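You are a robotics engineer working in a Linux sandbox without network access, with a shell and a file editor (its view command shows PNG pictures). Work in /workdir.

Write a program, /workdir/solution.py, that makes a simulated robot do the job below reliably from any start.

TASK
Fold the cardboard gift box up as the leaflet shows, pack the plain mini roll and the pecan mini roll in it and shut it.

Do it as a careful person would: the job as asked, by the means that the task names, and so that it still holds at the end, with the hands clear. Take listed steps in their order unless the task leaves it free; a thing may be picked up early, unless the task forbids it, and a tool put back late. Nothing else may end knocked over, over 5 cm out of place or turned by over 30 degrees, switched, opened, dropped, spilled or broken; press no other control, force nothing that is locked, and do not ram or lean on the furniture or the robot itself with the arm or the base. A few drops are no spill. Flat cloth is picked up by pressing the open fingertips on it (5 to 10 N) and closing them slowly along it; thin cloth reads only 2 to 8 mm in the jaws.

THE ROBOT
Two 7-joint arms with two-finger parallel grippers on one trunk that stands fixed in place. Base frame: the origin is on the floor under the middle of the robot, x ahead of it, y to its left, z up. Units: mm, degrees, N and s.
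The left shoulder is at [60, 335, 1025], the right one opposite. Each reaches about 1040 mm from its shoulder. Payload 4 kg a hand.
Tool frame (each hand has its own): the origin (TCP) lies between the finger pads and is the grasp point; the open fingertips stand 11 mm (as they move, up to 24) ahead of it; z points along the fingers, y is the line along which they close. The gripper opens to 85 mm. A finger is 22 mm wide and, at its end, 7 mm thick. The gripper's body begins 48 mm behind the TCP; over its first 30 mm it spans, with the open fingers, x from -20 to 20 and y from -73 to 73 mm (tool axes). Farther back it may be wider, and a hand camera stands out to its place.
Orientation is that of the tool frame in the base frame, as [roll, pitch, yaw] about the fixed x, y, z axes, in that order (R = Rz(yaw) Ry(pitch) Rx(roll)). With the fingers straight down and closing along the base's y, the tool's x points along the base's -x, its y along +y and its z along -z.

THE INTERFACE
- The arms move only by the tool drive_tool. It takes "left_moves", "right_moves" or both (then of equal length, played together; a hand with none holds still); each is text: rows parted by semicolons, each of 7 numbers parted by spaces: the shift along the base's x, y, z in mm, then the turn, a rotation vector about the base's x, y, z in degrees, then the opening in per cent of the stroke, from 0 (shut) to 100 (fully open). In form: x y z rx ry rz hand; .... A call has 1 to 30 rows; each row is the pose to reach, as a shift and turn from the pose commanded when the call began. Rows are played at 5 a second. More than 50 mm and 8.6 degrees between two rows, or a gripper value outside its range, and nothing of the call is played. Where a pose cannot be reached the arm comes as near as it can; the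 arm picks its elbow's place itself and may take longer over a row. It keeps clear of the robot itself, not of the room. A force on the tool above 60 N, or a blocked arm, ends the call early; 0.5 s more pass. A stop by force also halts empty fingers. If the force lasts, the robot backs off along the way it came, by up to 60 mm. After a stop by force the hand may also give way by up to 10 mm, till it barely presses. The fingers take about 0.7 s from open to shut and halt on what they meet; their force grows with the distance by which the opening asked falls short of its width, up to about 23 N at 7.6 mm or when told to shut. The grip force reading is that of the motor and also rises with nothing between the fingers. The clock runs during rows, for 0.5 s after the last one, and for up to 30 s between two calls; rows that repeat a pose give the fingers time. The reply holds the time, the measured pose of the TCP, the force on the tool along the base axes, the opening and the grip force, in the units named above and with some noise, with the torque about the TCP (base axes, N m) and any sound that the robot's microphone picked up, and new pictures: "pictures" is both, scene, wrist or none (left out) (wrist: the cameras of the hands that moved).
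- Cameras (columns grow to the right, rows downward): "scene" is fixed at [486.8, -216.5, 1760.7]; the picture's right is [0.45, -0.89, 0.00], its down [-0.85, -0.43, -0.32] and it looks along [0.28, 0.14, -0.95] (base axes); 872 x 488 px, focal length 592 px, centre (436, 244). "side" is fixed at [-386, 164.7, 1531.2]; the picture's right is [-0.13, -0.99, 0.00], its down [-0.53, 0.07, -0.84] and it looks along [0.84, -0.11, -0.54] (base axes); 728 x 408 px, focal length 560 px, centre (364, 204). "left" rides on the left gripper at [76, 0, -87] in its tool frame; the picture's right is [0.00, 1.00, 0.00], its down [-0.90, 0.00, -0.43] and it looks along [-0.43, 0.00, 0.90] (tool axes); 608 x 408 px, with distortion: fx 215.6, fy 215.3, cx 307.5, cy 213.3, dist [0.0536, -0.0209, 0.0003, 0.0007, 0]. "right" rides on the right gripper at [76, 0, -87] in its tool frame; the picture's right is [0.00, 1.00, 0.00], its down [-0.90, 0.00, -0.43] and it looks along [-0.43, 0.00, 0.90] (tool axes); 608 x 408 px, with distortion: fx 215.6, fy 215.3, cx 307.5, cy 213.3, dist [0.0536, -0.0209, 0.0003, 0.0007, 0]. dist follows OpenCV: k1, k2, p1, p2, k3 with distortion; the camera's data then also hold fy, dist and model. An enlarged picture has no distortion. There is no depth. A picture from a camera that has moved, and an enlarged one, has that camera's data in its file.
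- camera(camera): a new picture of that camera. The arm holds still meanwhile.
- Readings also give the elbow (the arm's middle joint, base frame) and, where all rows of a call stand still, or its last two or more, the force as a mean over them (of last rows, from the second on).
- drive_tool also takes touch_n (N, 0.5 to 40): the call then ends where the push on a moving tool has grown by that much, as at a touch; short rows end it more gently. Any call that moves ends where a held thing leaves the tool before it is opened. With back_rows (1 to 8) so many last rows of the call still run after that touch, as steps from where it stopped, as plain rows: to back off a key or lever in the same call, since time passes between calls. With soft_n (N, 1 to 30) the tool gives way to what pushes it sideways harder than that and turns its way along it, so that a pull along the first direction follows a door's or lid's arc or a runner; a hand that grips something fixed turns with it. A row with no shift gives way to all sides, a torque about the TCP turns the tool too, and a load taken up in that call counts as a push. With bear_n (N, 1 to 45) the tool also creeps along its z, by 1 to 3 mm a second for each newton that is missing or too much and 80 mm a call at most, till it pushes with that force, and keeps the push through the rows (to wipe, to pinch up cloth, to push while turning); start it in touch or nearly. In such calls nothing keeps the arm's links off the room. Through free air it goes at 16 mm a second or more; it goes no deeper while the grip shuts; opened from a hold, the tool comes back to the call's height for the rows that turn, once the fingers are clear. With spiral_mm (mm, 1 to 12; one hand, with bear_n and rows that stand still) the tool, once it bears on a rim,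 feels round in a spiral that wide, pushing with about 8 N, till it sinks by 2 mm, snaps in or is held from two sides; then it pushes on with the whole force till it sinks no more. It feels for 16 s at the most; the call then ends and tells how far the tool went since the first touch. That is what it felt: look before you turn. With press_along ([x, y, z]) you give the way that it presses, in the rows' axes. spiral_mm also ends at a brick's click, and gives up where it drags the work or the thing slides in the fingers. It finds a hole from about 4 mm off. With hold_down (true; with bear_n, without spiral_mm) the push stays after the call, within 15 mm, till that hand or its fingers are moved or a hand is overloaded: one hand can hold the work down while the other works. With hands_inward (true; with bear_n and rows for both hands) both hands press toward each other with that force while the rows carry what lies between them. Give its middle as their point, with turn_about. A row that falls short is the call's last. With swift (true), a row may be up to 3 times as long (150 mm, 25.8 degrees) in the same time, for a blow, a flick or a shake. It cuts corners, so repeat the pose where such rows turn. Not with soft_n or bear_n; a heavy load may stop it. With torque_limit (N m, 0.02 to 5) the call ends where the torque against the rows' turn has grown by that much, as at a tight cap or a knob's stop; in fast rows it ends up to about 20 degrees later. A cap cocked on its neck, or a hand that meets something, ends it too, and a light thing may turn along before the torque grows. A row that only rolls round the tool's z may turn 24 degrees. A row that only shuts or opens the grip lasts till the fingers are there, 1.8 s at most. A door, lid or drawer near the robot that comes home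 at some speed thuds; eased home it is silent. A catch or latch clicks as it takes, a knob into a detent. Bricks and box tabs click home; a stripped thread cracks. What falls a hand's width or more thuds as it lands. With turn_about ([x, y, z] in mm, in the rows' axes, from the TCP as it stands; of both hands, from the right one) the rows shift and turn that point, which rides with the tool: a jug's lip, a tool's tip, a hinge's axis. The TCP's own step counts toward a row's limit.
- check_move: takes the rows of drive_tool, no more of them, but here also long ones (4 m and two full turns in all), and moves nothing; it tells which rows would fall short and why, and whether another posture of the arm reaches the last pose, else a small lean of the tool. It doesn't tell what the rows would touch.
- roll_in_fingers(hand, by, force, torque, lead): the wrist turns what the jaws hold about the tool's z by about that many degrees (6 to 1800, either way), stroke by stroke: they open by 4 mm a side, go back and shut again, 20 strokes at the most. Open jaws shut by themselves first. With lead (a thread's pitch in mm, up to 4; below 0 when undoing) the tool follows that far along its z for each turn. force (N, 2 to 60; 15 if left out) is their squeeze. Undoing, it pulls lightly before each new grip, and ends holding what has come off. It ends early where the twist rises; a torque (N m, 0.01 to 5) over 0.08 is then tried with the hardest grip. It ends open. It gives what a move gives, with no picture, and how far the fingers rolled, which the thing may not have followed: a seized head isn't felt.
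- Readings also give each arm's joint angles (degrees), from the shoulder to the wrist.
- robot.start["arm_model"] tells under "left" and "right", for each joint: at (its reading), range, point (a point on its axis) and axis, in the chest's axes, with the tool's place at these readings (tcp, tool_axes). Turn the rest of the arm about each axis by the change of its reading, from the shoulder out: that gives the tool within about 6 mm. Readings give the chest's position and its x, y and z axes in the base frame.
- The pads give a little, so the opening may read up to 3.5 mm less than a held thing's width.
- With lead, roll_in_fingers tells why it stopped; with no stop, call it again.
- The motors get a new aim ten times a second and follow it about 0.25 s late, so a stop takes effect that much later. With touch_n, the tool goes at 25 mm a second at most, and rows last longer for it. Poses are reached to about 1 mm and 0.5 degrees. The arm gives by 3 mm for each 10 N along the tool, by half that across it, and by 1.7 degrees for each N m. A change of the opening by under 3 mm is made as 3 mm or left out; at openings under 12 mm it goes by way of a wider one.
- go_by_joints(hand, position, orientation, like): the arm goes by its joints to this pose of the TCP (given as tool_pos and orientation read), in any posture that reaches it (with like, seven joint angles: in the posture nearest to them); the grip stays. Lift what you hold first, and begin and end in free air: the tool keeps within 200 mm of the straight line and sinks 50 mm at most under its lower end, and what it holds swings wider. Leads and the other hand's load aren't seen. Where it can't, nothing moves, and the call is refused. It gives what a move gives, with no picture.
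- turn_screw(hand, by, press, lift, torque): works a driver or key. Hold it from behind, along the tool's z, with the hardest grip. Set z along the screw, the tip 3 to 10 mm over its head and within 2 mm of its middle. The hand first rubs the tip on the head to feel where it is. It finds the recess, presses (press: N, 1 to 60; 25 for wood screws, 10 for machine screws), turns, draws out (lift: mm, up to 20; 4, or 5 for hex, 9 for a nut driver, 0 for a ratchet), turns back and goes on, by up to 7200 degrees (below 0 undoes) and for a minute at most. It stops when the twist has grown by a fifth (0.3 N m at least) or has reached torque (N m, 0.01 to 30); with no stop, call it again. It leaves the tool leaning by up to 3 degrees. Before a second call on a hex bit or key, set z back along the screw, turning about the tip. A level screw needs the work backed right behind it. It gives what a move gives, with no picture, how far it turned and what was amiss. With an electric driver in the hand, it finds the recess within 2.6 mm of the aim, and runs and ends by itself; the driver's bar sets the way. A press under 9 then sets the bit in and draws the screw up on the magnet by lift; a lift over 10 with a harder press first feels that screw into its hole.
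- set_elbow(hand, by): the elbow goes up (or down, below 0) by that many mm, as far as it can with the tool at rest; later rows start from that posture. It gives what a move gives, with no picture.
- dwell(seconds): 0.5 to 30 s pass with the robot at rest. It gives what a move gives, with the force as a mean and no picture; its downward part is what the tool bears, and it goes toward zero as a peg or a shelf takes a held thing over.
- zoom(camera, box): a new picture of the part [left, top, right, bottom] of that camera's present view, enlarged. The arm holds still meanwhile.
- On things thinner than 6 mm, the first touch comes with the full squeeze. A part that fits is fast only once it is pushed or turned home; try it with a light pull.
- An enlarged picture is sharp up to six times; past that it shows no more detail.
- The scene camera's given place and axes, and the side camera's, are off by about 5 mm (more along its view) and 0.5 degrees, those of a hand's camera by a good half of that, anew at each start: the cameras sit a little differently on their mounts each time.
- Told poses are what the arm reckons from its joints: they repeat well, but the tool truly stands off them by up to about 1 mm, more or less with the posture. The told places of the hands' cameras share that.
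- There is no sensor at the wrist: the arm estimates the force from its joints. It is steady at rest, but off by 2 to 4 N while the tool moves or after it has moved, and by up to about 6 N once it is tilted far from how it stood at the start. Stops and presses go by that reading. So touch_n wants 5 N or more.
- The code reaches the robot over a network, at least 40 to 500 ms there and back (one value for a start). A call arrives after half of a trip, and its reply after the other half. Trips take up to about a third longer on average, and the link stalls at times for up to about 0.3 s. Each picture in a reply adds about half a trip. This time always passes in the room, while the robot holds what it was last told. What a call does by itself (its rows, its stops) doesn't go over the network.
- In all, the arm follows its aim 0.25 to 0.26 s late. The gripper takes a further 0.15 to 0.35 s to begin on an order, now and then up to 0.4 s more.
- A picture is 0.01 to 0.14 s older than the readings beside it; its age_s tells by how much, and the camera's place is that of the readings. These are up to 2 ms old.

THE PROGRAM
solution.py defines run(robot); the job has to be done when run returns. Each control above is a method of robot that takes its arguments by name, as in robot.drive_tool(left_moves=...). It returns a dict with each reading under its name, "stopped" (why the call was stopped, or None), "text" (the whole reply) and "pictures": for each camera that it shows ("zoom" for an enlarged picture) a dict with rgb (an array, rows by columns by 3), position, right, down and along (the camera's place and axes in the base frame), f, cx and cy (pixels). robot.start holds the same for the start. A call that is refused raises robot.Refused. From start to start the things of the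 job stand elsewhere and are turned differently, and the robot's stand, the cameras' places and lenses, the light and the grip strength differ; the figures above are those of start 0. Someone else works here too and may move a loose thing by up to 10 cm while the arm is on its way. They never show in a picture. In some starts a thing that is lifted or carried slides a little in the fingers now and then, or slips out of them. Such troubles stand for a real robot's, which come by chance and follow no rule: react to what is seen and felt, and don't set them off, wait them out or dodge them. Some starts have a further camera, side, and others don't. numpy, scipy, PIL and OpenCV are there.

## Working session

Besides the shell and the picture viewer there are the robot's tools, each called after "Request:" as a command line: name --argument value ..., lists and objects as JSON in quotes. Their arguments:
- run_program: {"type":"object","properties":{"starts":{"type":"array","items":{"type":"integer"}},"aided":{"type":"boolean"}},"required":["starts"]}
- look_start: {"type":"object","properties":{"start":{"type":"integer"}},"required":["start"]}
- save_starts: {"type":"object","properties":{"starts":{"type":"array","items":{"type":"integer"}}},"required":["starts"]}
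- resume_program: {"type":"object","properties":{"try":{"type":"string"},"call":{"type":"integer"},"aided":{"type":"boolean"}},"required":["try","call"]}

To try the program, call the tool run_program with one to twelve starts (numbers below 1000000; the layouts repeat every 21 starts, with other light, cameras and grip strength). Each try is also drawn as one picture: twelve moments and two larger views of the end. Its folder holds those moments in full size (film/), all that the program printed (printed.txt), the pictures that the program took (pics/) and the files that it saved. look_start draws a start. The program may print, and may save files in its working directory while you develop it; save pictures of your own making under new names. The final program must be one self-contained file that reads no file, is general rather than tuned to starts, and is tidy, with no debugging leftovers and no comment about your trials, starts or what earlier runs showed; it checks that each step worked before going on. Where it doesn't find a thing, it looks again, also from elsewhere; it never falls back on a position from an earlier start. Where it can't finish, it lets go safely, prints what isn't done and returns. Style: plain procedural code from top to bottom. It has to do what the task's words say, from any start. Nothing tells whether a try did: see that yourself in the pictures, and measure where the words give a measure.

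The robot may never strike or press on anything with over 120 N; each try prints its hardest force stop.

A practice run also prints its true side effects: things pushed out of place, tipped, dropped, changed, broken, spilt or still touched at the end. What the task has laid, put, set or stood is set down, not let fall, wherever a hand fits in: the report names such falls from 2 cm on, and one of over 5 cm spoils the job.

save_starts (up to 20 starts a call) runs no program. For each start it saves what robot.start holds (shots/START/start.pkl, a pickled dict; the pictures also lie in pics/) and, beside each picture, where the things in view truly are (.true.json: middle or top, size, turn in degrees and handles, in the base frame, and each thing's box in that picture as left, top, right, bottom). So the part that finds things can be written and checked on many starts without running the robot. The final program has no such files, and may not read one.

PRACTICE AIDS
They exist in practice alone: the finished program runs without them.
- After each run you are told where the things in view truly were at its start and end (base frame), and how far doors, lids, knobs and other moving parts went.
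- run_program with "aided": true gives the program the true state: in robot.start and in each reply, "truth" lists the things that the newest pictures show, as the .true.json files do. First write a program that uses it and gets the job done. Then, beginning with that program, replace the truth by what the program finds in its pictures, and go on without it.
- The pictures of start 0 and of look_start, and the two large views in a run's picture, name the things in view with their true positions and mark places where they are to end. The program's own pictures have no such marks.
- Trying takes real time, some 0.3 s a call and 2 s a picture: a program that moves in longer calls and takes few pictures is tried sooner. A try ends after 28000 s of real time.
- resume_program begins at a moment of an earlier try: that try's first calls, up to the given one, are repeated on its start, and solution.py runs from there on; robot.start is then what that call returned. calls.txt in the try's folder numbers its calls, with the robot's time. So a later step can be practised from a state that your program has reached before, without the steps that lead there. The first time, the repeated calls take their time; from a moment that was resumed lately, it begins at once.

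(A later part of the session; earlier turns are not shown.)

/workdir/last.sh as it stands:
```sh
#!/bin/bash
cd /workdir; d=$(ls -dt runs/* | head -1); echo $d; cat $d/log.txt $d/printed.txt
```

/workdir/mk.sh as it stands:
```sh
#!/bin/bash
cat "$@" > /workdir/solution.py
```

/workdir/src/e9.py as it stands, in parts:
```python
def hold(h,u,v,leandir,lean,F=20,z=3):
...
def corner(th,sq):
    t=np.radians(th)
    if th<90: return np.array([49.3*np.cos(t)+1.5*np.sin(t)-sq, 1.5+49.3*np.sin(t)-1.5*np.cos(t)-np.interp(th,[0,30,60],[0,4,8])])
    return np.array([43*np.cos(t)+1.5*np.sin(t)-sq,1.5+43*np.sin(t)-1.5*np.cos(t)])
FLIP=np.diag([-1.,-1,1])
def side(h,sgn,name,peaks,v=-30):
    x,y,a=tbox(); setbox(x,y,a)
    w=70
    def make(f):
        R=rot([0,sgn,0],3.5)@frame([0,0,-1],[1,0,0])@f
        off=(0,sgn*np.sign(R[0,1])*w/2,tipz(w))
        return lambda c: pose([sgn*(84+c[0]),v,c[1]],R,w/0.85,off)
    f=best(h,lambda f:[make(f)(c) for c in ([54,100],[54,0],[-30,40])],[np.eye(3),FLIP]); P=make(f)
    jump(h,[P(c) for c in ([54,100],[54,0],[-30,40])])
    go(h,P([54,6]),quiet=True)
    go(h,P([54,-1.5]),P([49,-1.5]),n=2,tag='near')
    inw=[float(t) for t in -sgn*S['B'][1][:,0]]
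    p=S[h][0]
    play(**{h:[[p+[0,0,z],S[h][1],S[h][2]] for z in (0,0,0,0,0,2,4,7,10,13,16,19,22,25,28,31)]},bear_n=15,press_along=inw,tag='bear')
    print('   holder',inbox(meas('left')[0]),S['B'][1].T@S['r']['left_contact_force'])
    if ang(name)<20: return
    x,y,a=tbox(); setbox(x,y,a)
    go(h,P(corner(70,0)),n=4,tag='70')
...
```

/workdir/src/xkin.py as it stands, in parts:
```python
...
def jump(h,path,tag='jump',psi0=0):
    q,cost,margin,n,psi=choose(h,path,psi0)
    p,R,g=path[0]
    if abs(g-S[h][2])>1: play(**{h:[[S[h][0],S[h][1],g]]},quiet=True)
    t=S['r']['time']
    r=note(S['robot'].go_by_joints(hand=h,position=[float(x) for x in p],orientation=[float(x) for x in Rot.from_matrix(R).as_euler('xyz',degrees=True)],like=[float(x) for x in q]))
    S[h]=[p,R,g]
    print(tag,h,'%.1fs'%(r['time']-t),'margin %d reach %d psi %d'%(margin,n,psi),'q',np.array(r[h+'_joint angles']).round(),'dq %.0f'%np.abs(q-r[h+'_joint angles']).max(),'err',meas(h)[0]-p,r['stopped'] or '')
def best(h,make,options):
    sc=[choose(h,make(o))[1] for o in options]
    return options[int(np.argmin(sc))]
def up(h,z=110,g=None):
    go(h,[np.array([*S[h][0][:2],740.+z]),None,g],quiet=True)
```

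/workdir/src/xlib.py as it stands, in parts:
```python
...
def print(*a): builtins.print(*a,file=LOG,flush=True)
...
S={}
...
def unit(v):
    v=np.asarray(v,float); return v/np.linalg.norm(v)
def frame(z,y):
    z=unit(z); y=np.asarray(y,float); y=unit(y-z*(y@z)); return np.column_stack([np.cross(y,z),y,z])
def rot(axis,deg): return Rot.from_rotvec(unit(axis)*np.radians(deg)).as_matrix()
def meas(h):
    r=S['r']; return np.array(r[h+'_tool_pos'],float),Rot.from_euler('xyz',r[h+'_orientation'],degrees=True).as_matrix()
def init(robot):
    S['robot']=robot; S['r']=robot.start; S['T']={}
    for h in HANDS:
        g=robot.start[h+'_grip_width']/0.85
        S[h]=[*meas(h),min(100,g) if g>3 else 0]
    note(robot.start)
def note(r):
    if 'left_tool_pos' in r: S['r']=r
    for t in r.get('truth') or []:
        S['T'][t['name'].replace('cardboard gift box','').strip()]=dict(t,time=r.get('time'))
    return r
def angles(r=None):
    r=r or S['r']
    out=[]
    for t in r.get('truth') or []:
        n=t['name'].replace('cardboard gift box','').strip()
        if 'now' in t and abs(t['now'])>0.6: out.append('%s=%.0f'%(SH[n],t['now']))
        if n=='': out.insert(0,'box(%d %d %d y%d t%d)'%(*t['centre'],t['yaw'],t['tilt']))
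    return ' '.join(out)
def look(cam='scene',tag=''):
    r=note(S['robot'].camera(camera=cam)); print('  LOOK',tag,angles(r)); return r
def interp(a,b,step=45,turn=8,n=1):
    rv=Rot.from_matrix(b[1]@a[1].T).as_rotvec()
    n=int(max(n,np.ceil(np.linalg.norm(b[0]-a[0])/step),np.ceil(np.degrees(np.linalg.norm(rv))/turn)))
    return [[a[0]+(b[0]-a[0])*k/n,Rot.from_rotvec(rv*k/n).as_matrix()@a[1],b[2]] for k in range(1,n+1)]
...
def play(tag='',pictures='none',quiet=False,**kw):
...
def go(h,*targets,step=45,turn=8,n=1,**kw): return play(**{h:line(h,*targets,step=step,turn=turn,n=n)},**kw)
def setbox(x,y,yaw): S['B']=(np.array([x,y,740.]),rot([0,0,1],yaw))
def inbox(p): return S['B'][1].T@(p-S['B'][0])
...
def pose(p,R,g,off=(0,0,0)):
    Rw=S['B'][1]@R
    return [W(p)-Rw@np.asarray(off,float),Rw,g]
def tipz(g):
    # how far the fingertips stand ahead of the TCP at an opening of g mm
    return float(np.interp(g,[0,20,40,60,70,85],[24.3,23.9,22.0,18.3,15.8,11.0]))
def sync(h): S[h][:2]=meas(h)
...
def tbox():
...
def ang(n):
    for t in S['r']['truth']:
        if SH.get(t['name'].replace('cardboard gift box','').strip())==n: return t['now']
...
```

Request:
run_program --starts '[0]' --aided true

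```text
start 0: the program crashed; ended at 47 s after 23 calls; force stops 0; side effects: gift box is still touched; picture: runs/019_start0/film.png
truly, at the start (base frame, mm): cardboard gift box middle [561.0, 26.0, 741.0], turned 12.0 degrees; plain mini roll middle [990.0, -88.0, 767.0], turned -110.0 degrees; cardboard gift box inside top [560.0, 28.0, 743.0], turned 12.0 degrees; pecan mini roll middle [934.0, -237.0, 767.0], turned -110.0 degrees; cardboard gift box lid middle [527.0, 190.0, 741.0], turned to -0.0 degrees (shut 90.0, open 0.0); cardboard gift box back wall middle [543.0, 111.0, 741.0], turned to -0.0 degrees (shut 90.0, open 0.0); cardboard gift box left lid wing middle [431.0, 173.0, 741.0], turned to 0.0 degrees (shut 90.0, open 0.0); cardboard gift box left back ear middle [437.0, 88.0, 741.0], turned to 0.0 degrees (shut 90.0, open 0.0); cardboard gift box lid flap middle [512.0, 265.0, 741.0], turned to 0.0 degrees (shut 90.0, open 0.0); cardboard gift box right lid wing middle [622.0, 213.0, 741.0], turned to 0.0 degrees (shut 90.0, open 0.0); cardboard gift box right back ear middle [650.0, 132.0, 741.0], turned to 0.0 degrees (shut 90.0, open 0.0); cardboard gift box left side middle [454.0, 4.0, 741.0], turned to 0.0 degrees (shut 90.0, open 0.0); cardboard gift box right side middle [667.0, 48.0, 741.0], turned to 0.0 degrees (shut 90.0, open 0.0); cardboard gift box front wall middle [578.0, -58.0, 741.0], turned to -0.0 degrees (shut 90.0, open 0.0); leaflet middle [790.0, 267.0, 873.0], turned -37.0 degrees; cardboard gift box left front ear middle [472.0, -81.0, 741.0], turned to -0.0 degrees (shut 90.0, open 0.0)
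truly, at the end (base frame, mm): cardboard gift box middle [570.0, 28.0, 741.0], turned 13.0 degrees; plain mini roll middle [990.0, -88.0, 767.0], turned -110.0 degrees; cardboard gift box inside top [569.0, 30.0, 743.0], turned 13.0 degrees; pecan mini roll middle [934.0, -237.0, 767.0], turned -110.0 degrees; cardboard gift box back wall middle [550.0, 112.0, 742.0], turned to 0.3 degrees (shut 90.0, open 0.0); cardboard gift box left back ear middle [459.0, 89.0, 765.0], turned to -11.1 degrees (shut 90.0, open 0.0); cardboard gift box left side middle [484.0, 7.0, 766.0], turned to 80.0 degrees (shut 90.0, open 0.0); cardboard gift box right back ear middle [655.0, 136.0, 742.0], turned to 0.1 degrees (shut 90.0, open 0.0); cardboard gift box lid middle [531.0, 191.0, 742.0], turned to -0.3 degrees (shut 90.0, open 0.0); cardboard gift box right side middle [675.0, 53.0, 742.0], turned to 0.1 degrees (shut 90.0, open 0.0); cardboard gift box left front ear middle [499.0, -78.0, 765.0], turned to -11.1 degrees (shut 90.0, open 0.0); cardboard gift box front wall middle [590.0, -56.0, 742.0], turned to 0.1 degrees (shut 90.0, open 0.0); cardboard gift box left lid wing middle [435.0, 171.0, 742.0], turned to -0.0 degrees (shut 90.0, open 0.0); cardboard gift box right lid wing middle [625.0, 216.0, 742.0], turned to -0.0 degrees (shut 90.0, open 0.0); cardboard gift box wall top middle [596.0, -83.0, 742.0], turned to 0.0 degrees (shut 90.0, open 0.0); cardboard gift box inner wall middle [603.0, -110.0, 742.0], turned to 0.0 degrees (shut 90.0, open 0.0)
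truly, parts that move: cardboard gift box lid turns from 90 (shut) to 0 (open) degrees: -0 at the start, -0.3 to -0 on the way, -0.3 at the end; cardboard gift box back wall turns from 90 (shut) to 0 (open) degrees: -0 at the start, -0 to 0.3 on the way, 0.3 at the end; cardboard gift box left lid wing turns from 90 (shut) to 0 (open) degrees: 0 at the start, 0 to 0 on the way, -0 at the end; cardboard gift box left back ear turns from 90 (shut) to 0 (open) degrees: 0 at the start, -28 to 0.1 on the way, -11.1 at the end; cardboard gift box lid flap turns from 90 (shut) to 0 (open) degrees: 0 at the start, 0 to 0 on the way, 0 at the end; cardboard gift box right lid wing turns from 90 (shut) to 0 (open) degrees: 0 at the start, 0 to 0 on the way, -0 at the end; cardboard gift box right back ear turns from 90 (shut) to 0 (open) degrees: 0 at the start, 0 to 0.1 on the way, 0.1 at the end; cardboard gift box left side turns from 90 (shut) to 0 (open) degrees: 0 at the start, 0 to 147.2 on the way, 80 at the end
Traceback (most recent call last):
  File "solution.py", line 193, in run
    side('right',1,'RS',(125,))
    ~~~~^^^^^^^^^^^^^^^^^^^^^^^
  File "solution.py", line 170, in side
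    jump(h,[P(c) for c in ([54,100],[54,0],[-30,40])])
    ~~~~^^^^^^^^^^^^^^^^^^^^^^^^^^^^^^^^^^^^^^^^^^^^^^
  File "solution.py", line 140, in jump
    r=note(S['robot'].go_by_joints(hand=h,position=[float(x) for x in p],orientation=[float(x) for x in Rot.from_matrix(R).as_euler('xyz',degrees=True)],like=[float(x) for x in q]))
           ~~~~~~~~~~~~~~~~~~~~~~~^^^^^^^^^^^^^^^^^^^^^^^^^^^^^^^^^^^^^^^^^^^^^^^^^^^^^^^^^^^^^^^^^^^^^^^^^^^^^^^^^^^^^^^^^^^^^^^^^^^^^^^^^^^^^^^^^^^^^^^^^^^^^^^^^^^^^^^^^^^^^^^^^^
Refused: it found no way there; nothing moved
```

```bash
cd /workdir && ./last.sh
```

```text
runs/019_start0
jump left 4.4s margin 41 reach 474 psi 0 q [ 10.  37.  -1. 101. -53.  41. 110.] dq 1 err [ 0.4 -0.1 -0.2] 
hold t=9.0 | l tcp[ 0.2 49.5 28.5] err[ 0.3 -0.4 14.3] F[-6.   4.  27.9] w0.0 gf12.8   box(561 26 741 y12 t0)
  LOOK  box(561 26 741 y12 t0)
jump right 4.8s margin 48 reach 575 psi 0 q [37. 36. -0. 93.  2. 48. 62.] dq 1 err [-0.5  0.3 -0.2] 
near t=17.7 | r tcp[-100.4  -29.7   18. ] err[-1.4  0.   1.6] F[-2.9 -0.1  4.9] w71.1 gf2.0   box(561 26 741 y12 t0)
bear t=21.5 | r tcp[-77.4 -31.8  46.1] err[21.6  2.6 -1.3] F[-9.5 -3.6  2.7] w73.0 gf6.0   box(570 28 741 y13 t0) LS=37
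   holder [ 6.8 49.9 28.3] [ 2.8  0.5 22.8]
70 t=23.0 | r tcp[-65.  -28.9  62.6] err[3.  1.8 5.4] F[-7.1 -2.6  9.2] w73.0 gf6.1   box(570 28 741 y13 t0) LS=71
peak90 t=24.4 | r tcp[-50.3 -29.   56.9] err[-0.   1.  -5.5] F[-3.4  0.4 -0.1] w70.7 gf1.2   box(570 28 741 y13 t0) LS=90
back35 t=26.2 | r tcp[-89.7 -30.   40.5] err[ 2.   0.5 -4.1] F[1.3 0.4 1.3] w70.3 gf0.0   box(570 28 741 y13 t0) LS=44
peak110 t=28.6 | r tcp[-35.2 -29.5  55.6] err[ 0.4  0.6 -4.7] F[-4.  -0.7  1.2] w71.1 gf1.1   box(570 28 741 y13 t0) LS=113
back45 t=30.6 | r tcp[-83.3 -29.2  45.8] err[ 2.3  1.3 -3.7] F[ 1.2 -1.1  1.9] w70.3 gf0.0   box(570 28 741 y13 t0) LS=56
peak125 t=33.2 | r tcp[-23.8 -28.9  51.2] err[ 1.5  1.5 -4.3] F[-4.3 -0.2  1.9] w71.1 gf1.9   box(570 28 741 y13 t0) LS=130
back60 t=35.2 | r tcp[-73.1 -29.   51.9] err[ 1.8  1.5 -3.6] F[1.4 0.3 1.9] w70.3 gf0.0   box(570 28 741 y13 t0) LS=66
peak140 t=37.8 | r tcp[-18.1 -28.8  46.6] err[-1.3  0.9 -1.6] F[-11.7  -2.4   7.5] w72.6 gf4.5   box(570 28 741 y13 t0) LS=139 LBE=-8 LFE=-8
back75 t=39.8 | r tcp[-60.5 -29.2  56.1] err[ 2.3  1.3 -3.6] F[ 1.3 -1.1  1.1] w70.3 gf0.4   box(570 28 741 y13 t0) LS=78 LFE=-1 LBE=-1
peak155 t=42.9 | r tcp[-13.3 -28.1  41.9] err[-3.   1.3  3. ] F[-17.5  -2.7  17.3] w73.7 gf7.2   box(570 28 741 y13 t0) LS=147 LBE=-28 LFE=-28
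back90 t=44.9 | r tcp[-49.1 -29.3  58.1] err[ 1.4  1.1 -4.3] F[ 1.4 -0.5  0.6] w70.3 gf0.0   box(570 28 741 y13 t0) LS=93 LFE=-11 LBE=-11
Traceback (most recent call last):
  File "solution.py", line 193, in run
    side('right',1,'RS',(125,))
    ~~~~^^^^^^^^^^^^^^^^^^^^^^^
  File "solution.py", line 170, in side
    jump(h,[P(c) for c in ([54,100],[54,0],[-30,40])])
    ~~~~^^^^^^^^^^^^^^^^^^^^^^^^^^^^^^^^^^^^^^^^^^^^^^
  File "solution.py", line 140, in jump
    r=note(S['robot'].go_by_joints(hand=h,position=[float(x) for x in p],orientation=[float(x) for x in Rot.from_matrix(R).as_euler('xyz',degrees=True)],like=[float(x) for x in q]))
           ~~~~~~~~~~~~~~~~~~~~~~~^^^^^^^^^^^^^^^^^^^^^^^^^^^^^^^^^^^^^^^^^^^^^^^^^^^^^^^^^^^^^^^^^^^^^^^^^^^^^^^^^^^^^^^^^^^^^^^^^^^^^^^^^^^^^^^^^^^^^^^^^^^^^^^^^^^^^^^^^^^^^^^^^^
Refused: it found no way there; nothing moved
```

```bash
cd /workdir && cat runs/019_start0/calls.txt | cut -c1-110 | head -14; python3 - <<'EOF'
s=open('/workdir/src/e9.py').read()
i=s.index("    last=70\n")
s=s[:i]+'''    last=70
    def cyc(peak,wait,back=50):
        go(h,*[P(corner(t,1)+[0,4]) for t in (90,110,peak)],n=2,tag='peak%d'%peak,quiet=wait>0)
        if wait:
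            note(S['robot'].dwell(seconds=wait)); print('  waited',wait,angles(),S['B'][1].T@S['r'][h+'_contact_force'],S['r'][h+'_grip_force'])
        go(h,*[P(corner(t,-3)) for t in (110,90,70,back)],n=2,tag='back')
    cyc(120,0); cyc(120,0); cyc(120,0); cyc(120,3); cyc(120,10); cyc(120,30)
    note(S['robot'].dwell(seconds=20)); print('  rest',angles())
def run(robot):
    init(robot)
    x,y,a=tbox(); setbox(x,y,a)
    hold('left',0,45,[0,1],35,F=30)
    look('scene')
    side('right',-1,'LS',())
'''
open('/workdir/src/e10.py','w').write(s)
EOF
./mk.sh src/xlib.py src/xkin.py src/e10.py
```

```text
1 1.6 s drive_tool
2 6.0 s go_by_joints
3 7.4 s drive_tool
4 9.0 s drive_tool
5 9.1 s camera
6 10.3 s drive_tool
7 15.1 s go_by_joints
8 16.3 s drive_tool
9 17.7 s drive_tool
10 21.5 s drive_tool
11 23.0 s drive_tool
12 24.4 s drive_tool
13 26.2 s drive_tool
14 28.6 s drive_tool
```

Request:
run_program --starts '[0]' --aided true

```text
start 0: the program ran to its end; ended at 113 s after 27 calls; force stops 0; side effects: gift box is still touched; picture: runs/020_start0/film.png
truly, at the start (base frame, mm): cardboard gift box middle [561.0, 26.0, 741.0], turned 12.0 degrees; plain mini roll middle [990.0, -88.0, 767.0], turned -110.0 degrees; cardboard gift box inside top [560.0, 28.0, 743.0], turned 12.0 degrees; pecan mini roll middle [934.0, -237.0, 767.0], turned -110.0 degrees; cardboard gift box lid middle [527.0, 190.0, 741.0], turned to -0.0 degrees (shut 90.0, open 0.0); cardboard gift box back wall middle [543.0, 111.0, 741.0], turned to -0.0 degrees (shut 90.0, open 0.0); cardboard gift box left lid wing middle [431.0, 173.0, 741.0], turned to 0.0 degrees (shut 90.0, open 0.0); cardboard gift box left back ear middle [437.0, 88.0, 741.0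], turned to 0.0 degrees (shut 90.0, open 0.0); cardboard gift box lid flap middle [512.0, 265.0, 741.0], turned to 0.0 degrees (shut 90.0, open 0.0); cardboard gift box right lid wing middle [622.0, 213.0, 741.0], turned to 0.0 degrees (shut 90.0, open 0.0); cardboard gift box right back ear middle [650.0, 132.0, 741.0], turned to 0.0 degrees (shut 90.0, open 0.0); cardboard gift box left side middle [454.0, 4.0, 741.0], turned to 0.0 degrees (shut 90.0, open 0.0); cardboard gift box right side middle [667.0, 48.0, 741.0], turned to 0.0 degrees (shut 90.0, open 0.0); cardboard gift box front wall middle [578.0, -58.0, 741.0], turned to -0.0 degrees (shut 90.0, open 0.0); leaflet middle [790.0, 267.0, 873.0], turned -37.0 degrees; cardboard gift box left front ear middle [472.0, -81.0, 741.0], turned to -0.0 degrees (shut 90.0, open 0.0)
truly, at the end (base frame, mm): cardboard gift box middle [569.0, 27.0, 741.0], turned 14.0 degrees; plain mini roll middle [990.0, -88.0, 767.0], turned -110.0 degrees; cardboard gift box inside top [568.0, 29.0, 743.0], turned 14.0 degrees; pecan mini roll middle [934.0, -237.0, 767.0], turned -110.0 degrees; cardboard gift box left side middle [480.0, 6.0, 765.0], turned to 72.6 degrees (shut 90.0, open 0.0); cardboard gift box back wall middle [549.0, 111.0, 742.0], turned to 0.3 degrees (shut 90.0, open 0.0); cardboard gift box left front ear middle [501.0, -79.0, 765.0], turned to 0.0 degrees (shut 90.0, open 0.0); cardboard gift box left back ear middle [460.0, 89.0, 765.0], turned to 0.1 degrees (shut 90.0, open 0.0); cardboard gift box front wall middle [589.0, -57.0, 742.0], turned to 0.0 degrees (shut 90.0, open 0.0); cardboard gift box right back ear middle [654.0, 136.0, 742.0], turned to 0.2 degrees (shut 90.0, open 0.0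); cardboard gift box lid middle [530.0, 190.0, 742.0], turned to -0.3 degrees (shut 90.0, open 0.0); cardboard gift box right side middle [675.0, 53.0, 742.0], turned to 0.1 degrees (shut 90.0, open 0.0); cardboard gift box wall top middle [596.0, -84.0, 742.0], turned to 0.0 degrees (shut 90.0, open 0.0); cardboard gift box inner wall middle [602.0, -110.0, 742.0], turned to 0.0 degrees (shut 90.0, open 0.0); cardboard gift box left lid wing middle [434.0, 170.0, 742.0], turned to -0.0 degrees (shut 90.0, open 0.0); cardboard gift box right lid wing middle [624.0, 215.0, 742.0], turned to -0.0 degrees (shut 90.0, open 0.0)
truly, parts that move: cardboard gift box lid turns from 90 (shut) to 0 (open) degrees: -0 at the start, -0.3 to -0 on the way, -0.3 at the end; cardboard gift box back wall turns from 90 (shut) to 0 (open) degrees: -0 at the start, -0 to 0.3 on the way, 0.3 at the end; cardboard gift box left lid wing turns from 90 (shut) to 0 (open) degrees: 0 at the start, 0 to 0 on the way, -0 at the end; cardboard gift box left back ear turns from 90 (shut) to 0 (open) degrees: 0 at the start, 0 to 0.1 on the way, 0.1 at the end; cardboard gift box lid flap turns from 90 (shut) to 0 (open) degrees: 0 at the start, 0 to 0 on the way, 0 at the end; cardboard gift box right lid wing turns from 90 (shut) to 0 (open) degrees: 0 at the start, 0 to 0 on the way, -0 at the end; cardboard gift box right back ear turns from 90 (shut) to 0 (open) degrees: 0 at the start, 0 to 0.2 on the way, 0.2 at the end; cardboard gift box left side turns from 90 (shut) to 0 (open) degrees: 0 at the start, 0 to 122.8 on the way, 72.6 at the end
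```

```bash
cd /workdir && ./last.sh | tail -22
```

```text
runs/020_start0
jump left 4.4s margin 41 reach 474 psi 0 q [ 10.  37.  -0. 101. -54.  42. 110.] dq 1 err [0.3 0.8 0.2] 
hold t=8.9 | l tcp[ 0.1 49.6 28.4] err[ 0.1 -0.3 14.2] F[-3.7  4.5 26.5] w0.0 gf13.2   box(561 26 741 y12 t0)
  LOOK  box(561 26 741 y12 t0)
jump right 4.8s margin 48 reach 575 psi 0 q [38. 36. -0. 93.  2. 48. 63.] dq 1 err [-0.6 -0.  -0. ] 
near t=17.7 | r tcp[-99.9 -29.5  18. ] err[-0.9  0.3  1.6] F[-2.5  0.1  4.7] w71.1 gf2.1   box(561 26 741 y12 t0)
bear t=21.5 | r tcp[-77.3 -31.9  45.9] err[21.7  2.6 -1.5] F[-9.3 -4.3  3. ] w73.0 gf5.2   box(569 28 741 y13 t0) LS=37
   holder [ 6.8 49.6 28.5] [ 3.2  2.9 22.2]
70 t=23.0 | r tcp[-65.9 -29.1  62.6] err[2.1 1.4 5.4] F[-7.9 -3.2  9.1] w73.3 gf7.2   box(569 28 741 y13 t0) LS=68
peak120 t=24.8 | r tcp[-26.2 -29.1  57. ] err[ 2.4  1.5 -4.4] F[-2.8  0.3  2. ] w70.7 gf1.8   box(569 28 741 y13 t0) LS=123
back t=27.5 | r tcp[-82.1 -28.6  46.4] err[ 3.3  2.2 -3.1] F[ 1.6 -0.5  1. ] w70.3 gf0.2   box(569 28 741 y13 t0) LS=61
peak120 t=29.3 | r tcp[-26.2 -29.   57.9] err[ 2.4  1.6 -3.5] F[-3.3 -0.6  2.1] w71.1 gf1.3   box(569 28 741 y13 t0) LS=122
back t=31.5 | r tcp[-82.5 -29.1  46.3] err[ 3.1  1.6 -3.2] F[ 1.2 -0.2  1.7] w70.3 gf0.1   box(569 28 741 y13 t0) LS=64
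peak120 t=33.3 | r tcp[-26.3 -29.1  57.8] err[ 2.3  1.5 -3.6] F[-3.2 -0.7  1.4] w70.7 gf1.4   box(569 28 741 y13 t0) LS=122
back t=35.5 | r tcp[-82.5 -29.4  46.4] err[ 3.1  1.3 -3.1] F[ 0.7 -0.3  1.1] w70.3 gf0.1   box(569 28 741 y13 t0) LS=66
  waited 3 box(569 28 741 y13 t0) LS=122 [-2.4 -0.6  1. ] 0.7
back t=43.1 | r tcp[-82.6 -28.9  46.1] err[ 2.9  1.8 -3.4] F[ 0.9 -1.2  0.7] w70.3 gf0.0   box(569 28 741 y13 t0) LS=71
  waited 10 box(569 28 741 y13 t0) LS=122 [-1.9 -1.5  1.3] 1.0
back t=57.7 | r tcp[-82.9 -29.   45.9] err[ 2.7  1.6 -3.6] F[3.3 0.2 2. ] w70.3 gf0.0   box(569 28 741 y13 t0) LS=72
  waited 30 box(569 27 741 y14 t0) LS=123 [-2.8 -1.1  1.9] 1.1
back t=92.5 | r tcp[-82.4 -29.3  46.2] err[ 3.2  1.4 -3.3] F[ 0.3 -0.7  1.5] w70.3 gf0.0   box(569 27 741 y14 t0) LS=73
  rest box(569 27 741 y14 t0) LS=73
```

```bash
cd /workdir && python3 - <<'EOF'
s=open('/workdir/src/xkin.py').read()
i=s.index("    r=note(S['robot'].go_by_joints(")
j=s.index("    S[h]=[p,R,g]\n")
s=s[:i]+'''    try:
        r=note(S['robot'].go_by_joints(hand=h,position=[float(x) for x in p],orientation=[float(x) for x in Rot.from_matrix(R).as_euler('xyz',degrees=True)],like=[float(x) for x in q]))
    except S['robot'].Refused as e:
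        print('REFUSED',e,'from',np.array(S['r'][h+'_joint angles']).round(),'to',q.round(),'margin',margin)
        go(h,path[0],tag='rows'); return
'''+s[j:]
s+='''
FLIP=np.diag([-1.,-1,1])
def rebox():
    x,y,a=tbox(); setbox(x,y,a)
def wait(t,h):
    r=note(S['robot'].dwell(seconds=t)); print('  waited',t,h[0],inbox(meas(h)[0]),S['B'][1].T@r[h+'_contact_force'],'gf',r[h+'_grip_force'],angles())
def hold(h,u,v,leandir,lean,F=20,z=3):
    d=unit([*leandir,0]); zax=-(d*np.sin(np.radians(lean))+np.array([0,0,np.cos(np.radians(lean))]))
    R=frame(zax,np.cross([0,0,1],d))
    if R[2,0]<0: R=R@np.diag([-1.,-1,1])
    off=(-11*(lean>5),0,24.3)
    path=[pose([u,v,110],R,0,off),pose([u,v,z+6],R,0,off),pose([u,v,z-F/2.],R,0,off)]
    jump(h,path)
    go(h,path[1],quiet=True)
    go(h,path[2],step=5,tag='hold')
def snap(*cams):
    for c in cams: look(c)
'''
open('/workdir/src/xkin.py','w').write(s)
EOF
cat > src/e11.py <<'EOF'
def corner(th,sq):
    t=np.radians(th)
    if th<90: return np.array([49.3*np.cos(t)+1.5*np.sin(t)-sq, 1.5+49.3*np.sin(t)-1.5*np.cos(t)-np.interp(th,[0,30,60],[0,4,8])])
    return np.array([43*np.cos(t)+1.5*np.sin(t)-sq,1.5+43*np.sin(t)-1.5*np.cos(t)])
def side(h,sgn,name,v=-30):
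    rebox()
    w=70
    R=rot([0,sgn,0],3.5)@frame([0,0,-1],[-1,0,0])
    assert R[1,0]<0
    off=(0,sgn*np.sign(R[0,1])*w/2,tipz(w))
    P=lambda c: pose([sgn*(84+c[0]),v,c[1]],R,w/0.85,off)
    jump(h,[P(c) for c in ([54,100],[54,0],[-30,40])])
    go(h,P([54,6]),quiet=True)
    go(h,P([54,-1.5]),P([49,-1.5]),n=2,tag='near')
    inw=[float(t) for t in -sgn*S['B'][1][:,0]]
    p=S[h][0]
    play(**{h:[[p+[0,0,z],S[h][1],S[h][2]] for z in (0,0,0,0,0,2,4,7,10,13,16,19,22,25,28,31)]},bear_n=15,press_along=inw,tag='bear')
    rebox()
    S[h][0]=S[h][0]+4*np.array(inw)
    go(h,P(corner(55,1)),P(corner(75,0)),P(corner(100,0)),n=2,tag='100')
    sync(h)
    go(h,P(corner(118,1)),P(corner(133,1)),n=2,tag='133')
    wait(5,h)
    go(h,P(corner(100,-3)),P(corner(70,-6)),n=2,tag='back')
    up(h,130)
def ear(h,su,sv,name,peak=145):
    rebox()
    th=np.radians(ang('RS' if su>0 else 'LS'))
    R=frame([0,0,-1],[-1,0,0])
    if sv>0 and h=='left': R=R@FLIP
    zt=24
    hu=84+zt*np.cos(th)
    def P(a,gap=0,z=zt,r=38):
        a=np.radians(a); d=np.array([-su*np.sin(a),sv*np.cos(a)]); n=np.array([su*np.cos(a),sv*np.sin(a)])
        c=np.array([su*hu,sv*58.2])+r*d+n*(1.5+gap+9*abs(n[0])+11*abs(n[1]))
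        return pose([*c,z],R,0,(0,0,24.3))
    path=[P(0,12,100),P(0,12)]+[P(a) for a in np.linspace(0,peak,11)]
    jump(h,path)
    go(h,*path[1:],tag='ear')
    wait(4,h)
    go(h,P(peak-30),P(peak-60,3),P(peak-75,6),tag='back')
    up(h,130)
def run(robot):
    init(robot)
    rebox()
    hold('left',0,45,[0,1],35,F=30)
    look('scene')
    side('right',-1,'LS')
    side('right',1,'RS')
    look('scene')
    ear('right',1,-1,'RFE')
    ear('right',-1,-1,'LFE')
    up('left',130)
    rebox()
    hold('left',0,175,[0,1],35,F=20)
    ear('right',1,1,'RBE')
    ear('right',-1,1,'LBE')
    up('left',130)
    snap('scene','right')
EOF
./mk.sh src/xlib.py src/xkin.py src/e11.py
```

```text
(no output)
```

Request:
run_program --starts '[0]' --aided true

```text
start 0: the program crashed; ended at 97 s after 41 calls; force stops 0; side effects: gift box lid is still touched; picture: runs/021_start0/film.png
truly, at the start (base frame, mm): cardboard gift box middle [561.0, 26.0, 741.0], turned 12.0 degrees; plain mini roll middle [990.0, -88.0, 767.0], turned -110.0 degrees; cardboard gift box inside top [560.0, 28.0, 743.0], turned 12.0 degrees; pecan mini roll middle [934.0, -237.0, 767.0], turned -110.0 degrees; cardboard gift box lid middle [527.0, 190.0, 741.0], turned to -0.0 degrees (shut 90.0, open 0.0); cardboard gift box back wall middle [543.0, 111.0, 741.0], turned to -0.0 degrees (shut 90.0, open 0.0); cardboard gift box left lid wing middle [431.0, 173.0, 741.0], turned to 0.0 degrees (shut 90.0, open 0.0); cardboard gift box left back ear middle [437.0, 88.0, 741.0], turned to 0.0 degrees (shut 90.0, open 0.0); cardboard gift box lid flap middle [512.0, 265.0, 741.0], turned to 0.0 degrees (shut 90.0, open 0.0); cardboard gift box right lid wing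 middle [622.0, 213.0, 741.0], turned to 0.0 degrees (shut 90.0, open 0.0); cardboard gift box right back ear middle [650.0, 132.0, 741.0], turned to 0.0 degrees (shut 90.0, open 0.0); cardboard gift box left side middle [454.0, 4.0, 741.0], turned to 0.0 degrees (shut 90.0, open 0.0); cardboard gift box right side middle [667.0, 48.0, 741.0], turned to 0.0 degrees (shut 90.0, open 0.0); cardboard gift box front wall middle [578.0, -58.0, 741.0], turned to -0.0 degrees (shut 90.0, open 0.0); leaflet middle [790.0, 267.0, 873.0], turned -37.0 degrees; cardboard gift box left front ear middle [472.0, -81.0, 741.0], turned to -0.0 degrees (shut 90.0, open 0.0)
truly, at the end (base frame, mm): cardboard gift box middle [570.0, 45.0, 741.0], turned 12.0 degrees; plain mini roll middle [990.0, -88.0, 767.0], turned -110.0 degrees; cardboard gift box inside top [570.0, 46.0, 743.0], turned 12.0 degrees; pecan mini roll middle [934.0, -237.0, 767.0], turned -110.0 degrees; cardboard gift box lid middle [536.0, 208.0, 741.0], turned to 0.0 degrees (shut 90.0, open 0.0); cardboard gift box lid flap middle [520.0, 283.0, 741.0], turned to 0.1 degrees (shut 90.0, open 0.0); cardboard gift box back wall middle [552.0, 129.0, 741.0], turned to -0.0 degrees (shut 90.0, open 0.0); cardboard gift box left lid wing middle [440.0, 191.0, 741.0], turned to 0.1 degrees (shut 90.0, open 0.0); cardboard gift box right lid wing middle [630.0, 231.0, 741.0], turned to 0.1 degrees (shut 90.0, open 0.0); cardboard gift box left front ear middle [509.0, -56.0, 767.0], turned to 16.8 degrees (shut 90.0, open 0.0); cardboard gift box right back ear middle [639.0, 147.0, 766.0], turned to -1.2 degrees (shut 90.0, open 0.0); cardboard gift box left back ear middle [465.0, 110.0, 765.0], turned to -0.9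 degrees (shut 90.0, open 0.0); cardboard gift box left side middle [483.0, 26.0, 766.0], turned to 77.1 degrees (shut 90.0, open 0.0); cardboard gift box wall top middle [594.0, -67.0, 742.0], turned to 1.1 degrees (shut 90.0, open 0.0); cardboard gift box front wall middle [588.0, -40.0, 742.0], turned to 0.1 degrees (shut 90.0, open 0.0); cardboard gift box inner wall middle [600.0, -94.0, 743.0], turned to 0.9 degrees (shut 90.0, open 0.0)
truly, parts that move: cardboard gift box lid turns from 90 (shut) to 0 (open) degrees: -0 at the start, -0.4 to 0.4 on the way, 0 at the end; cardboard gift box back wall turns from 90 (shut) to 0 (open) degrees: -0 at the start, -0 to 2.2 on the way, -0 at the end; cardboard gift box left lid wing turns from 90 (shut) to 0 (open) degrees: 0 at the start, 0 to 0.1 on the way, 0.1 at the end; cardboard gift box left back ear turns from 90 (shut) to 0 (open) degrees: 0 at the start, -0.9 to 0.6 on the way, -0.9 at the end; cardboard gift box lid flap turns from 90 (shut) to 0 (open) degrees: 0 at the start, 0 to 0.1 on the way, 0.1 at the end; cardboard gift box right lid wing turns from 90 (shut) to 0 (open) degrees: 0 at the start, 0 to 0.1 on the way, 0.1 at the end; cardboard gift box right back ear turns from 90 (shut) to 0 (open) degrees: 0 at the start, -6.3 to 0.1 on the way, -1.2 at the end; cardboard gift box left side turns from 90 (shut) to 0 (open) degrees: 0 at the start, 0 to 133.2 on the way, 77.1 at the end
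AttributeError: 'NoneType' object has no attribute 'radians'

The above exception was the direct cause of the following exception:

Traceback (most recent call last):
  File "solution.py", line 224, in run
    ear('right',1,1,'RBE')
    ~~~^^^^^^^^^^^^^^^^^^^
  File "solution.py", line 196, in ear
    th=np.radians(ang('RS' if su>0 else 'LS'))
TypeError: loop of ufunc does not support argument 0 of type NoneType which has no callable radians method
```

```bash
cd /workdir && ./last.sh
```

```text
runs/021_start0
jump left 4.4s margin 41 reach 474 psi 0 q [ 10.  37.  -0. 101. -54.  42. 110.] dq 1 err [0.3 0.8 0.2] 
hold t=8.9 | l tcp[ 0.1 49.6 28.4] err[ 0.1 -0.3 14.2] F[-3.7  4.5 26.5] w0.0 gf13.2   box(561 26 741 y12 t0)
  LOOK  box(561 26 741 y12 t0)
jump right 13.8s margin 48 reach 575 psi 0 q [  39.   36.    2.   93.    1.   48. -116.] dq 2 err [-0.7 -0.   0.8] 
near t=26.7 | r tcp[-100.8  -29.8   18.1] err[-1.8 -0.1  1.7] F[-3.1 -0.3  5.5] w71.1 gf2.3   box(561 26 741 y12 t0)
bear t=30.5 | r tcp[-77.8 -32.   46. ] err[21.2  2.4 -1.4] F[-9.2 -4.5  2.2] w72.6 gf5.1   box(569 28 741 y13 t0) LS=37
100 t=32.3 | r tcp[-43.9 -28.5  63.9] err[-0.2  1.5  1.9] F[-2.1 -1.2  4.2] w71.1 gf2.3   box(569 28 741 y13 t0) LS=98
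133 t=33.8 | r tcp[-20.1 -29.6  51.7] err[ 0.6  0.5 -0.2] F[-1.8  2.2  3.9] w70.7 gf1.7   box(569 28 741 y13 t0) LS=133
  waited 5 r [-20.2 -29.9  51.7] [-1.8  0.8  3.2] gf 1.7 box(569 28 741 y13 t0) LS=133
back t=41.3 | r tcp[-73.2 -29.7  56.8] err[ 1.   0.6 -0.4] F[ 1.6 -1.3  0.5] w70.3 gf0.0   box(569 28 741 y13 t0) LS=77
REFUSED it found no way there; nothing moved from [  38.   39.    4.   85.   -1.   52. -112.] to [  30.   77.    0.    4.   -1.  102. -107.] margin 2.2714268290602035
rows t=45.4 | r tcp[100.9 -29.7 116.8] err[-3.1 -0.4 -1.1] F[-0.5  0.4  1.8] w70.3 gf0.2  ['right hand out of reach, approached as far as the arm can: row 4 (row 4: joint 4 at its end (1 is at the shoulder); short by 5.0 mm and 0.0 degrees)'] box(569 28 741 y13 t0) LS=77
near t=48.9 | r tcp[ 97.4 -30.2  17.4] err[-1.6 -0.6  1. ] F[ 4.6 -1.1  4.3] w71.1 gf2.6   box(569 28 741 y13 t0) LS=77
bear t=52.7 | r tcp[ 77.1 -34.4  47.6] err[-20.3  -9.4   0.2] F[ 8.7 -4.2  1.3] w71.8 gf3.9   box(562 25 741 y11 t0) RS=39 LS=77
100 t=54.5 | r tcp[ 47.9 -28.7  67.6] err[3.5 2.  5.6] F[ 4.4 -3.5  9.5] w71.8 gf3.8   box(562 25 741 y11 t0) RS=89 LS=77
133 t=55.9 | r tcp[ 20.1 -26.9  47.4] err[-1.3  2.9 -4.5] F[8.1 0.5 2.6] w71.8 gf4.4   box(562 25 741 y11 t0) RS=136 RBE=-3 RFE=-3 LS=77
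  waited 5 r [ 19.2 -27.3  47. ] [ 6.2 -0.3  3.4] gf 3.8 box(561 25 741 y11 t0) RS=138 RBE=-6 RFE=-6 LS=77
back t=63.7 | r tcp[ 71.2 -26.7  52.4] err[-3.7  2.7 -4.8] F[-0.3 -0.   0.6] w70.3 gf0.1   box(561 25 741 y11 t0) RS=80 LS=77
  LOOK  box(561 25 741 y11 t0) RS=80 LS=77
jump right 1.2s margin 30 reach 706 psi 0 q [  24.   64.    1.   33.   -1.   83. -103.] dq 1 err [-0.1  0.2  0.1] 
ear t=71.8 | r tcp[ 55.8 -37.2  51.6] err[ 2.  -1.1  3.3] F[ 2.4 -3.8  4. ] w0.0 gf18.5   box(556 26 741 y8 t0) BW=1 RS=137 RFE=-6 RBE=-6 LS=66 WT=1 IW=1
  waited 4 r [ 56.  -37.2  51.5] [ 2.5 -4.   4.4] gf 18.6 box(556 26 741 y8 t0) BW=1 RS=137 RFE=-6 RBE=-6 LS=66 WT=1 IW=1
back t=77.6 | r tcp[ 60.2 -90.   49.4] err[0.3 1.  1.1] F[0.6 1.6 2.6] w0.0 gf18.1   box(556 25 741 y7 t0) RBE=-1 RS=130 IW=1 LS=66
jump right 3.0s margin 43 reach 548 psi 0 q [  33.   32.    2.   99.   -2.   49. -113.] dq 2 err [-0.4  0.6 -0.6] 
ear t=84.8 | r tcp[-62.2 -53.4  46.7] err[ -0.5 -17.9  -1.6] F[-11.  -23.6   7.3] w0.0 gf18.6   box(572 51 744 y8 t2) LFE=33 BW=2 LS=103 FW=-7 RS=81 WT=5 RBE=-1 IW=1 RFE=1
  waited 4 r [-62.2 -51.9  46.6] [-11.2 -22.6   7. ] gf 18.5 box(572 52 744 y8 t2) LFE=34 BW=2 LS=103 LBE=-1 FW=-7 RS=81 WT=5 RBE=-1 IW=1 RFE=1
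back t=90.6 | r tcp[-65.1 -90.3  48.8] err[-0.1  0.6  0.5] F[2.1 0.2 0.9] w0.0 gf17.9   box(575 47 741 y12 t0) LFE=17 LS=79 LBE=-1 RS=81 WT=1 RBE=-1 IW=1 RFE=1
jump left 1.8s margin 32 reach 451 psi 0 q [ -9.  34.  -0. 106. -49.  49. 123.] dq 1 err [ 0.1 -0.  -0.1] 
hold t=97.2 | l tcp[  0.1 179.3  28.7] err[ 0.2 -0.6  9.5] F[-4.1  0.8 20.2] w0.0 gf13.1   box(570 45 741 y12 t0) LFE=17 RBE=-1 LBE=-1 LS=77 WT=1 IW=1
AttributeError: 'NoneType' object has no attribute 'radians'

The above exception was the direct cause of the following exception:

Traceback (most recent call last):
  File "solution.py", line 224, in run
    ear('right',1,1,'RBE')
    ~~~^^^^^^^^^^^^^^^^^^^
  File "solution.py", line 196, in ear
    th=np.radians(ang('RS' if su>0 else 'LS'))
TypeError: loop of ufunc does not support argument 0 of type NoneType which has no callable radians method
```

```bash
cd /workdir && python3 - <<'EOF'
s=open('/workdir/src/e11.py').read()
i=s.index("def ear(")
s=s[:i].replace("R=rot([0,sgn,0],3.5)@frame([0,0,-1],[-1,0,0])\n    assert R[1,0]<0","R=rot([0,sgn,0],3.5)@frame([0,0,-1],[-1,0,0])")+'''def ear(h,su,sv,name,peak=148):
    rebox()
    def make(f):
        R0=frame([0,0,-1],[-1,0,0])@f
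        def P(a,g,z=35,du=0,r=36):
            Q=rot([0,0,su*sv],a)
            return pose(np.array([su*(84+du),sv*58.2,z])+Q@[0,sv*r,0],Q@R0,g/0.85,(0,0,24.3))
        return P
    def path(P): return [P(0,30,100,7),P(0,30,35,7)]+[P(a,0) for a in np.linspace(0,peak,11)]
    P=make(best(h,lambda f:path(make(f)),[np.eye(3),FLIP]))
    jump(h,path(P))
    go(h,P(0,30,35,7),quiet=True)
    go(h,P(0,0,35,2),n=4,tag='pinch')
    play(**{h:[P(a,0) for a in np.linspace(0,peak,20)]},tag='ear')
    wait(4,h)
    play(**{h:[P(a,0) for a in np.linspace(peak,86,9)]},tag='back')
    go(h,P(86,24),n=3,tag='open')
    up(h,110)
def run(robot):
    init(robot)
    rebox()
    hold('left',0,45,[0,1],35,F=30)
    look('scene')
    side('right',-1,'LS')
    side('right',1,'RS')
    up('left',130)
    look('scene')
    rebox()
    hold('left',0,185,[0,1],35,F=20)
    ear('right',1,-1,'RFE')
    ear('right',-1,-1,'LFE')
    ear('right',1,1,'RBE')
    ear('right',-1,1,'LBE')
    up('left',130)
    snap('scene','right')
'''
open('/workdir/src/e11.py','w').write(s)
EOF
./mk.sh src/xlib.py src/xkin.py src/e11.py
```

```text
(no output)
```

Request:
run_program --starts '[9]' --aided true

```text
start 9: the program ran to its end; ended at 164 s after 68 calls; force stops 0; side effects: none; picture: runs/022_start9/film.png
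truly, at the start (base frame, mm): cardboard gift box middle [453.0, -201.0, 741.0], turned -28.0 degrees; plain mini roll middle [692.0, -737.0, 767.0], turned 148.0 degrees; cardboard gift box inside top [453.0, -199.0, 743.0], turned -28.0 degrees; pecan mini roll middle [557.0, -652.0, 767.0], turned 148.0 degrees; cardboard gift box left back ear middle [397.0, -74.0, 741.0], turned to 0.0 degrees (shut 90.0, open 0.0); cardboard gift box left lid wing middle [446.0, -5.0, 741.0], turned to 0.0 degrees (shut 90.0, open 0.0); cardboard gift box left side middle [356.0, -150.0, 741.0], turned to 0.0 degrees (shut 90.0, open 0.0); cardboard gift box back wall middle [493.0, -124.0, 741.0], turned to -0.0 degrees (shut 90.0, open 0.0); cardboard gift box lid middle [531.0, -53.0, 741.0], turned to -0.0 degrees (shut 90.0, open 0.0); cardboard gift box lid flap middle [566.0, 15.0, 741.0], turned to 0.0 degrees (shut 90.0, open 0.0); cardboard gift box inner wall middle [387.0, -326.0, 741.0], turned to -0.0 degrees (shut 90.0, open 0.0); cardboard gift box left front ear middle [316.0, -227.0, 741.0], turned to -0.0 degrees (shut 90.0, open 0.0); cardboard gift box wall top middle [399.0, -302.0, 741.0], turned to -0.0 degrees (shut 90.0, open 0.0); cardboard gift box right lid wing middle [618.0, -95.0, 741.0], turned to 0.0 degrees (shut 90.0, open 0.0); cardboard gift box front wall middle [412.0, -277.0, 741.0], turned to -0.0 degrees (shut 90.0, open 0.0); cardboard gift box right back ear middle [588.0, -175.0, 741.0], turned to 0.0 degrees (shut 90.0, open 0.0)
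truly, at the end (base frame, mm): cardboard gift box middle [453.0, -202.0, 742.0], turned -28.0 degrees; plain mini roll middle [692.0, -737.0, 767.0], turned 148.0 degrees; cardboard gift box inside top [454.0, -200.0, 743.0], turned -28.0 degrees; pecan mini roll middle [557.0, -652.0, 767.0], turned 148.0 degrees; cardboard gift box left back ear middle [427.0, -119.0, 771.0], turned to 85.7 degrees (shut 90.0, open 0.0); cardboard gift box left side middle [374.0, -160.0, 766.0], turned to 78.1 degrees (shut 90.0, open 0.0); cardboard gift box back wall middle [494.0, -126.0, 742.0], turned to -0.0 degrees (shut 90.0, open 0.0); cardboard gift box lid middle [532.0, -54.0, 741.0], turned to 0.0 degrees (shut 90.0, open 0.0); cardboard gift box right back ear middle [536.0, -178.0, 771.0], turned to 86.0 degrees (shut 90.0, open 0.0); cardboard gift box lid flap middle [568.0, 13.0, 742.0], turned to 0.2 degrees (shut 90.0, open 0.0); cardboard gift box left front ear middle [371.0, -226.0, 771.0], turned to 85.7 degrees (shut 90.0, open 0.0); cardboard gift box left lid wing middle [448.0, -6.0, 742.0], turned to 0.1 degrees (shut 90.0, open 0.0); cardboard gift box right lid wing middle [619.0, -98.0, 742.0], turned to 0.1 degrees (shut 90.0, open 0.0); cardboard gift box right side middle [531.0, -244.0, 766.0], turned to 78.1 degrees (shut 90.0, open 0.0); cardboard gift box right front ear middle [478.0, -284.0, 771.0], turned to 85.5 degrees (shut 90.0, open 0.0); cardboard gift box front wall middle [412.0, -278.0, 742.0], turned to 0.3 degrees (shut 90.0, open 0.0)
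truly, parts that move: cardboard gift box left back ear turns from 90 (shut) to 0 (open) degrees: 0 at the start, -0.3 to 147.9 on the way, 85.7 at the end; cardboard gift box left lid wing turns from 90 (shut) to 0 (open) degrees: 0 at the start, 0 to 0.1 on the way, 0.1 at the end; cardboard gift box left side turns from 90 (shut) to 0 (open) degrees: 0 at the start, 0 to 134 on the way, 78.1 at the end; cardboard gift box back wall turns from 90 (shut) to 0 (open) degrees: -0 at the start, -1.1 to 0.4 on the way, -0 at the end; cardboard gift box lid turns from 90 (shut) to 0 (open) degrees: -0 at the start, -0.4 to 0.9 on the way, 0 at the end; cardboard gift box lid flap turns from 90 (shut) to 0 (open) degrees: 0 at the start, 0 to 0.2 on the way, 0.2 at the end; cardboard gift box inner wall turns from 90 (shut) to 0 (open) degrees: -0 at the start, -0 to -0 on the way, -0 at the end; cardboard gift box left front ear turns from 90 (shut) to 0 (open) degrees: -0 at the start, -0 to 148 on the way, 85.7 at the end
```

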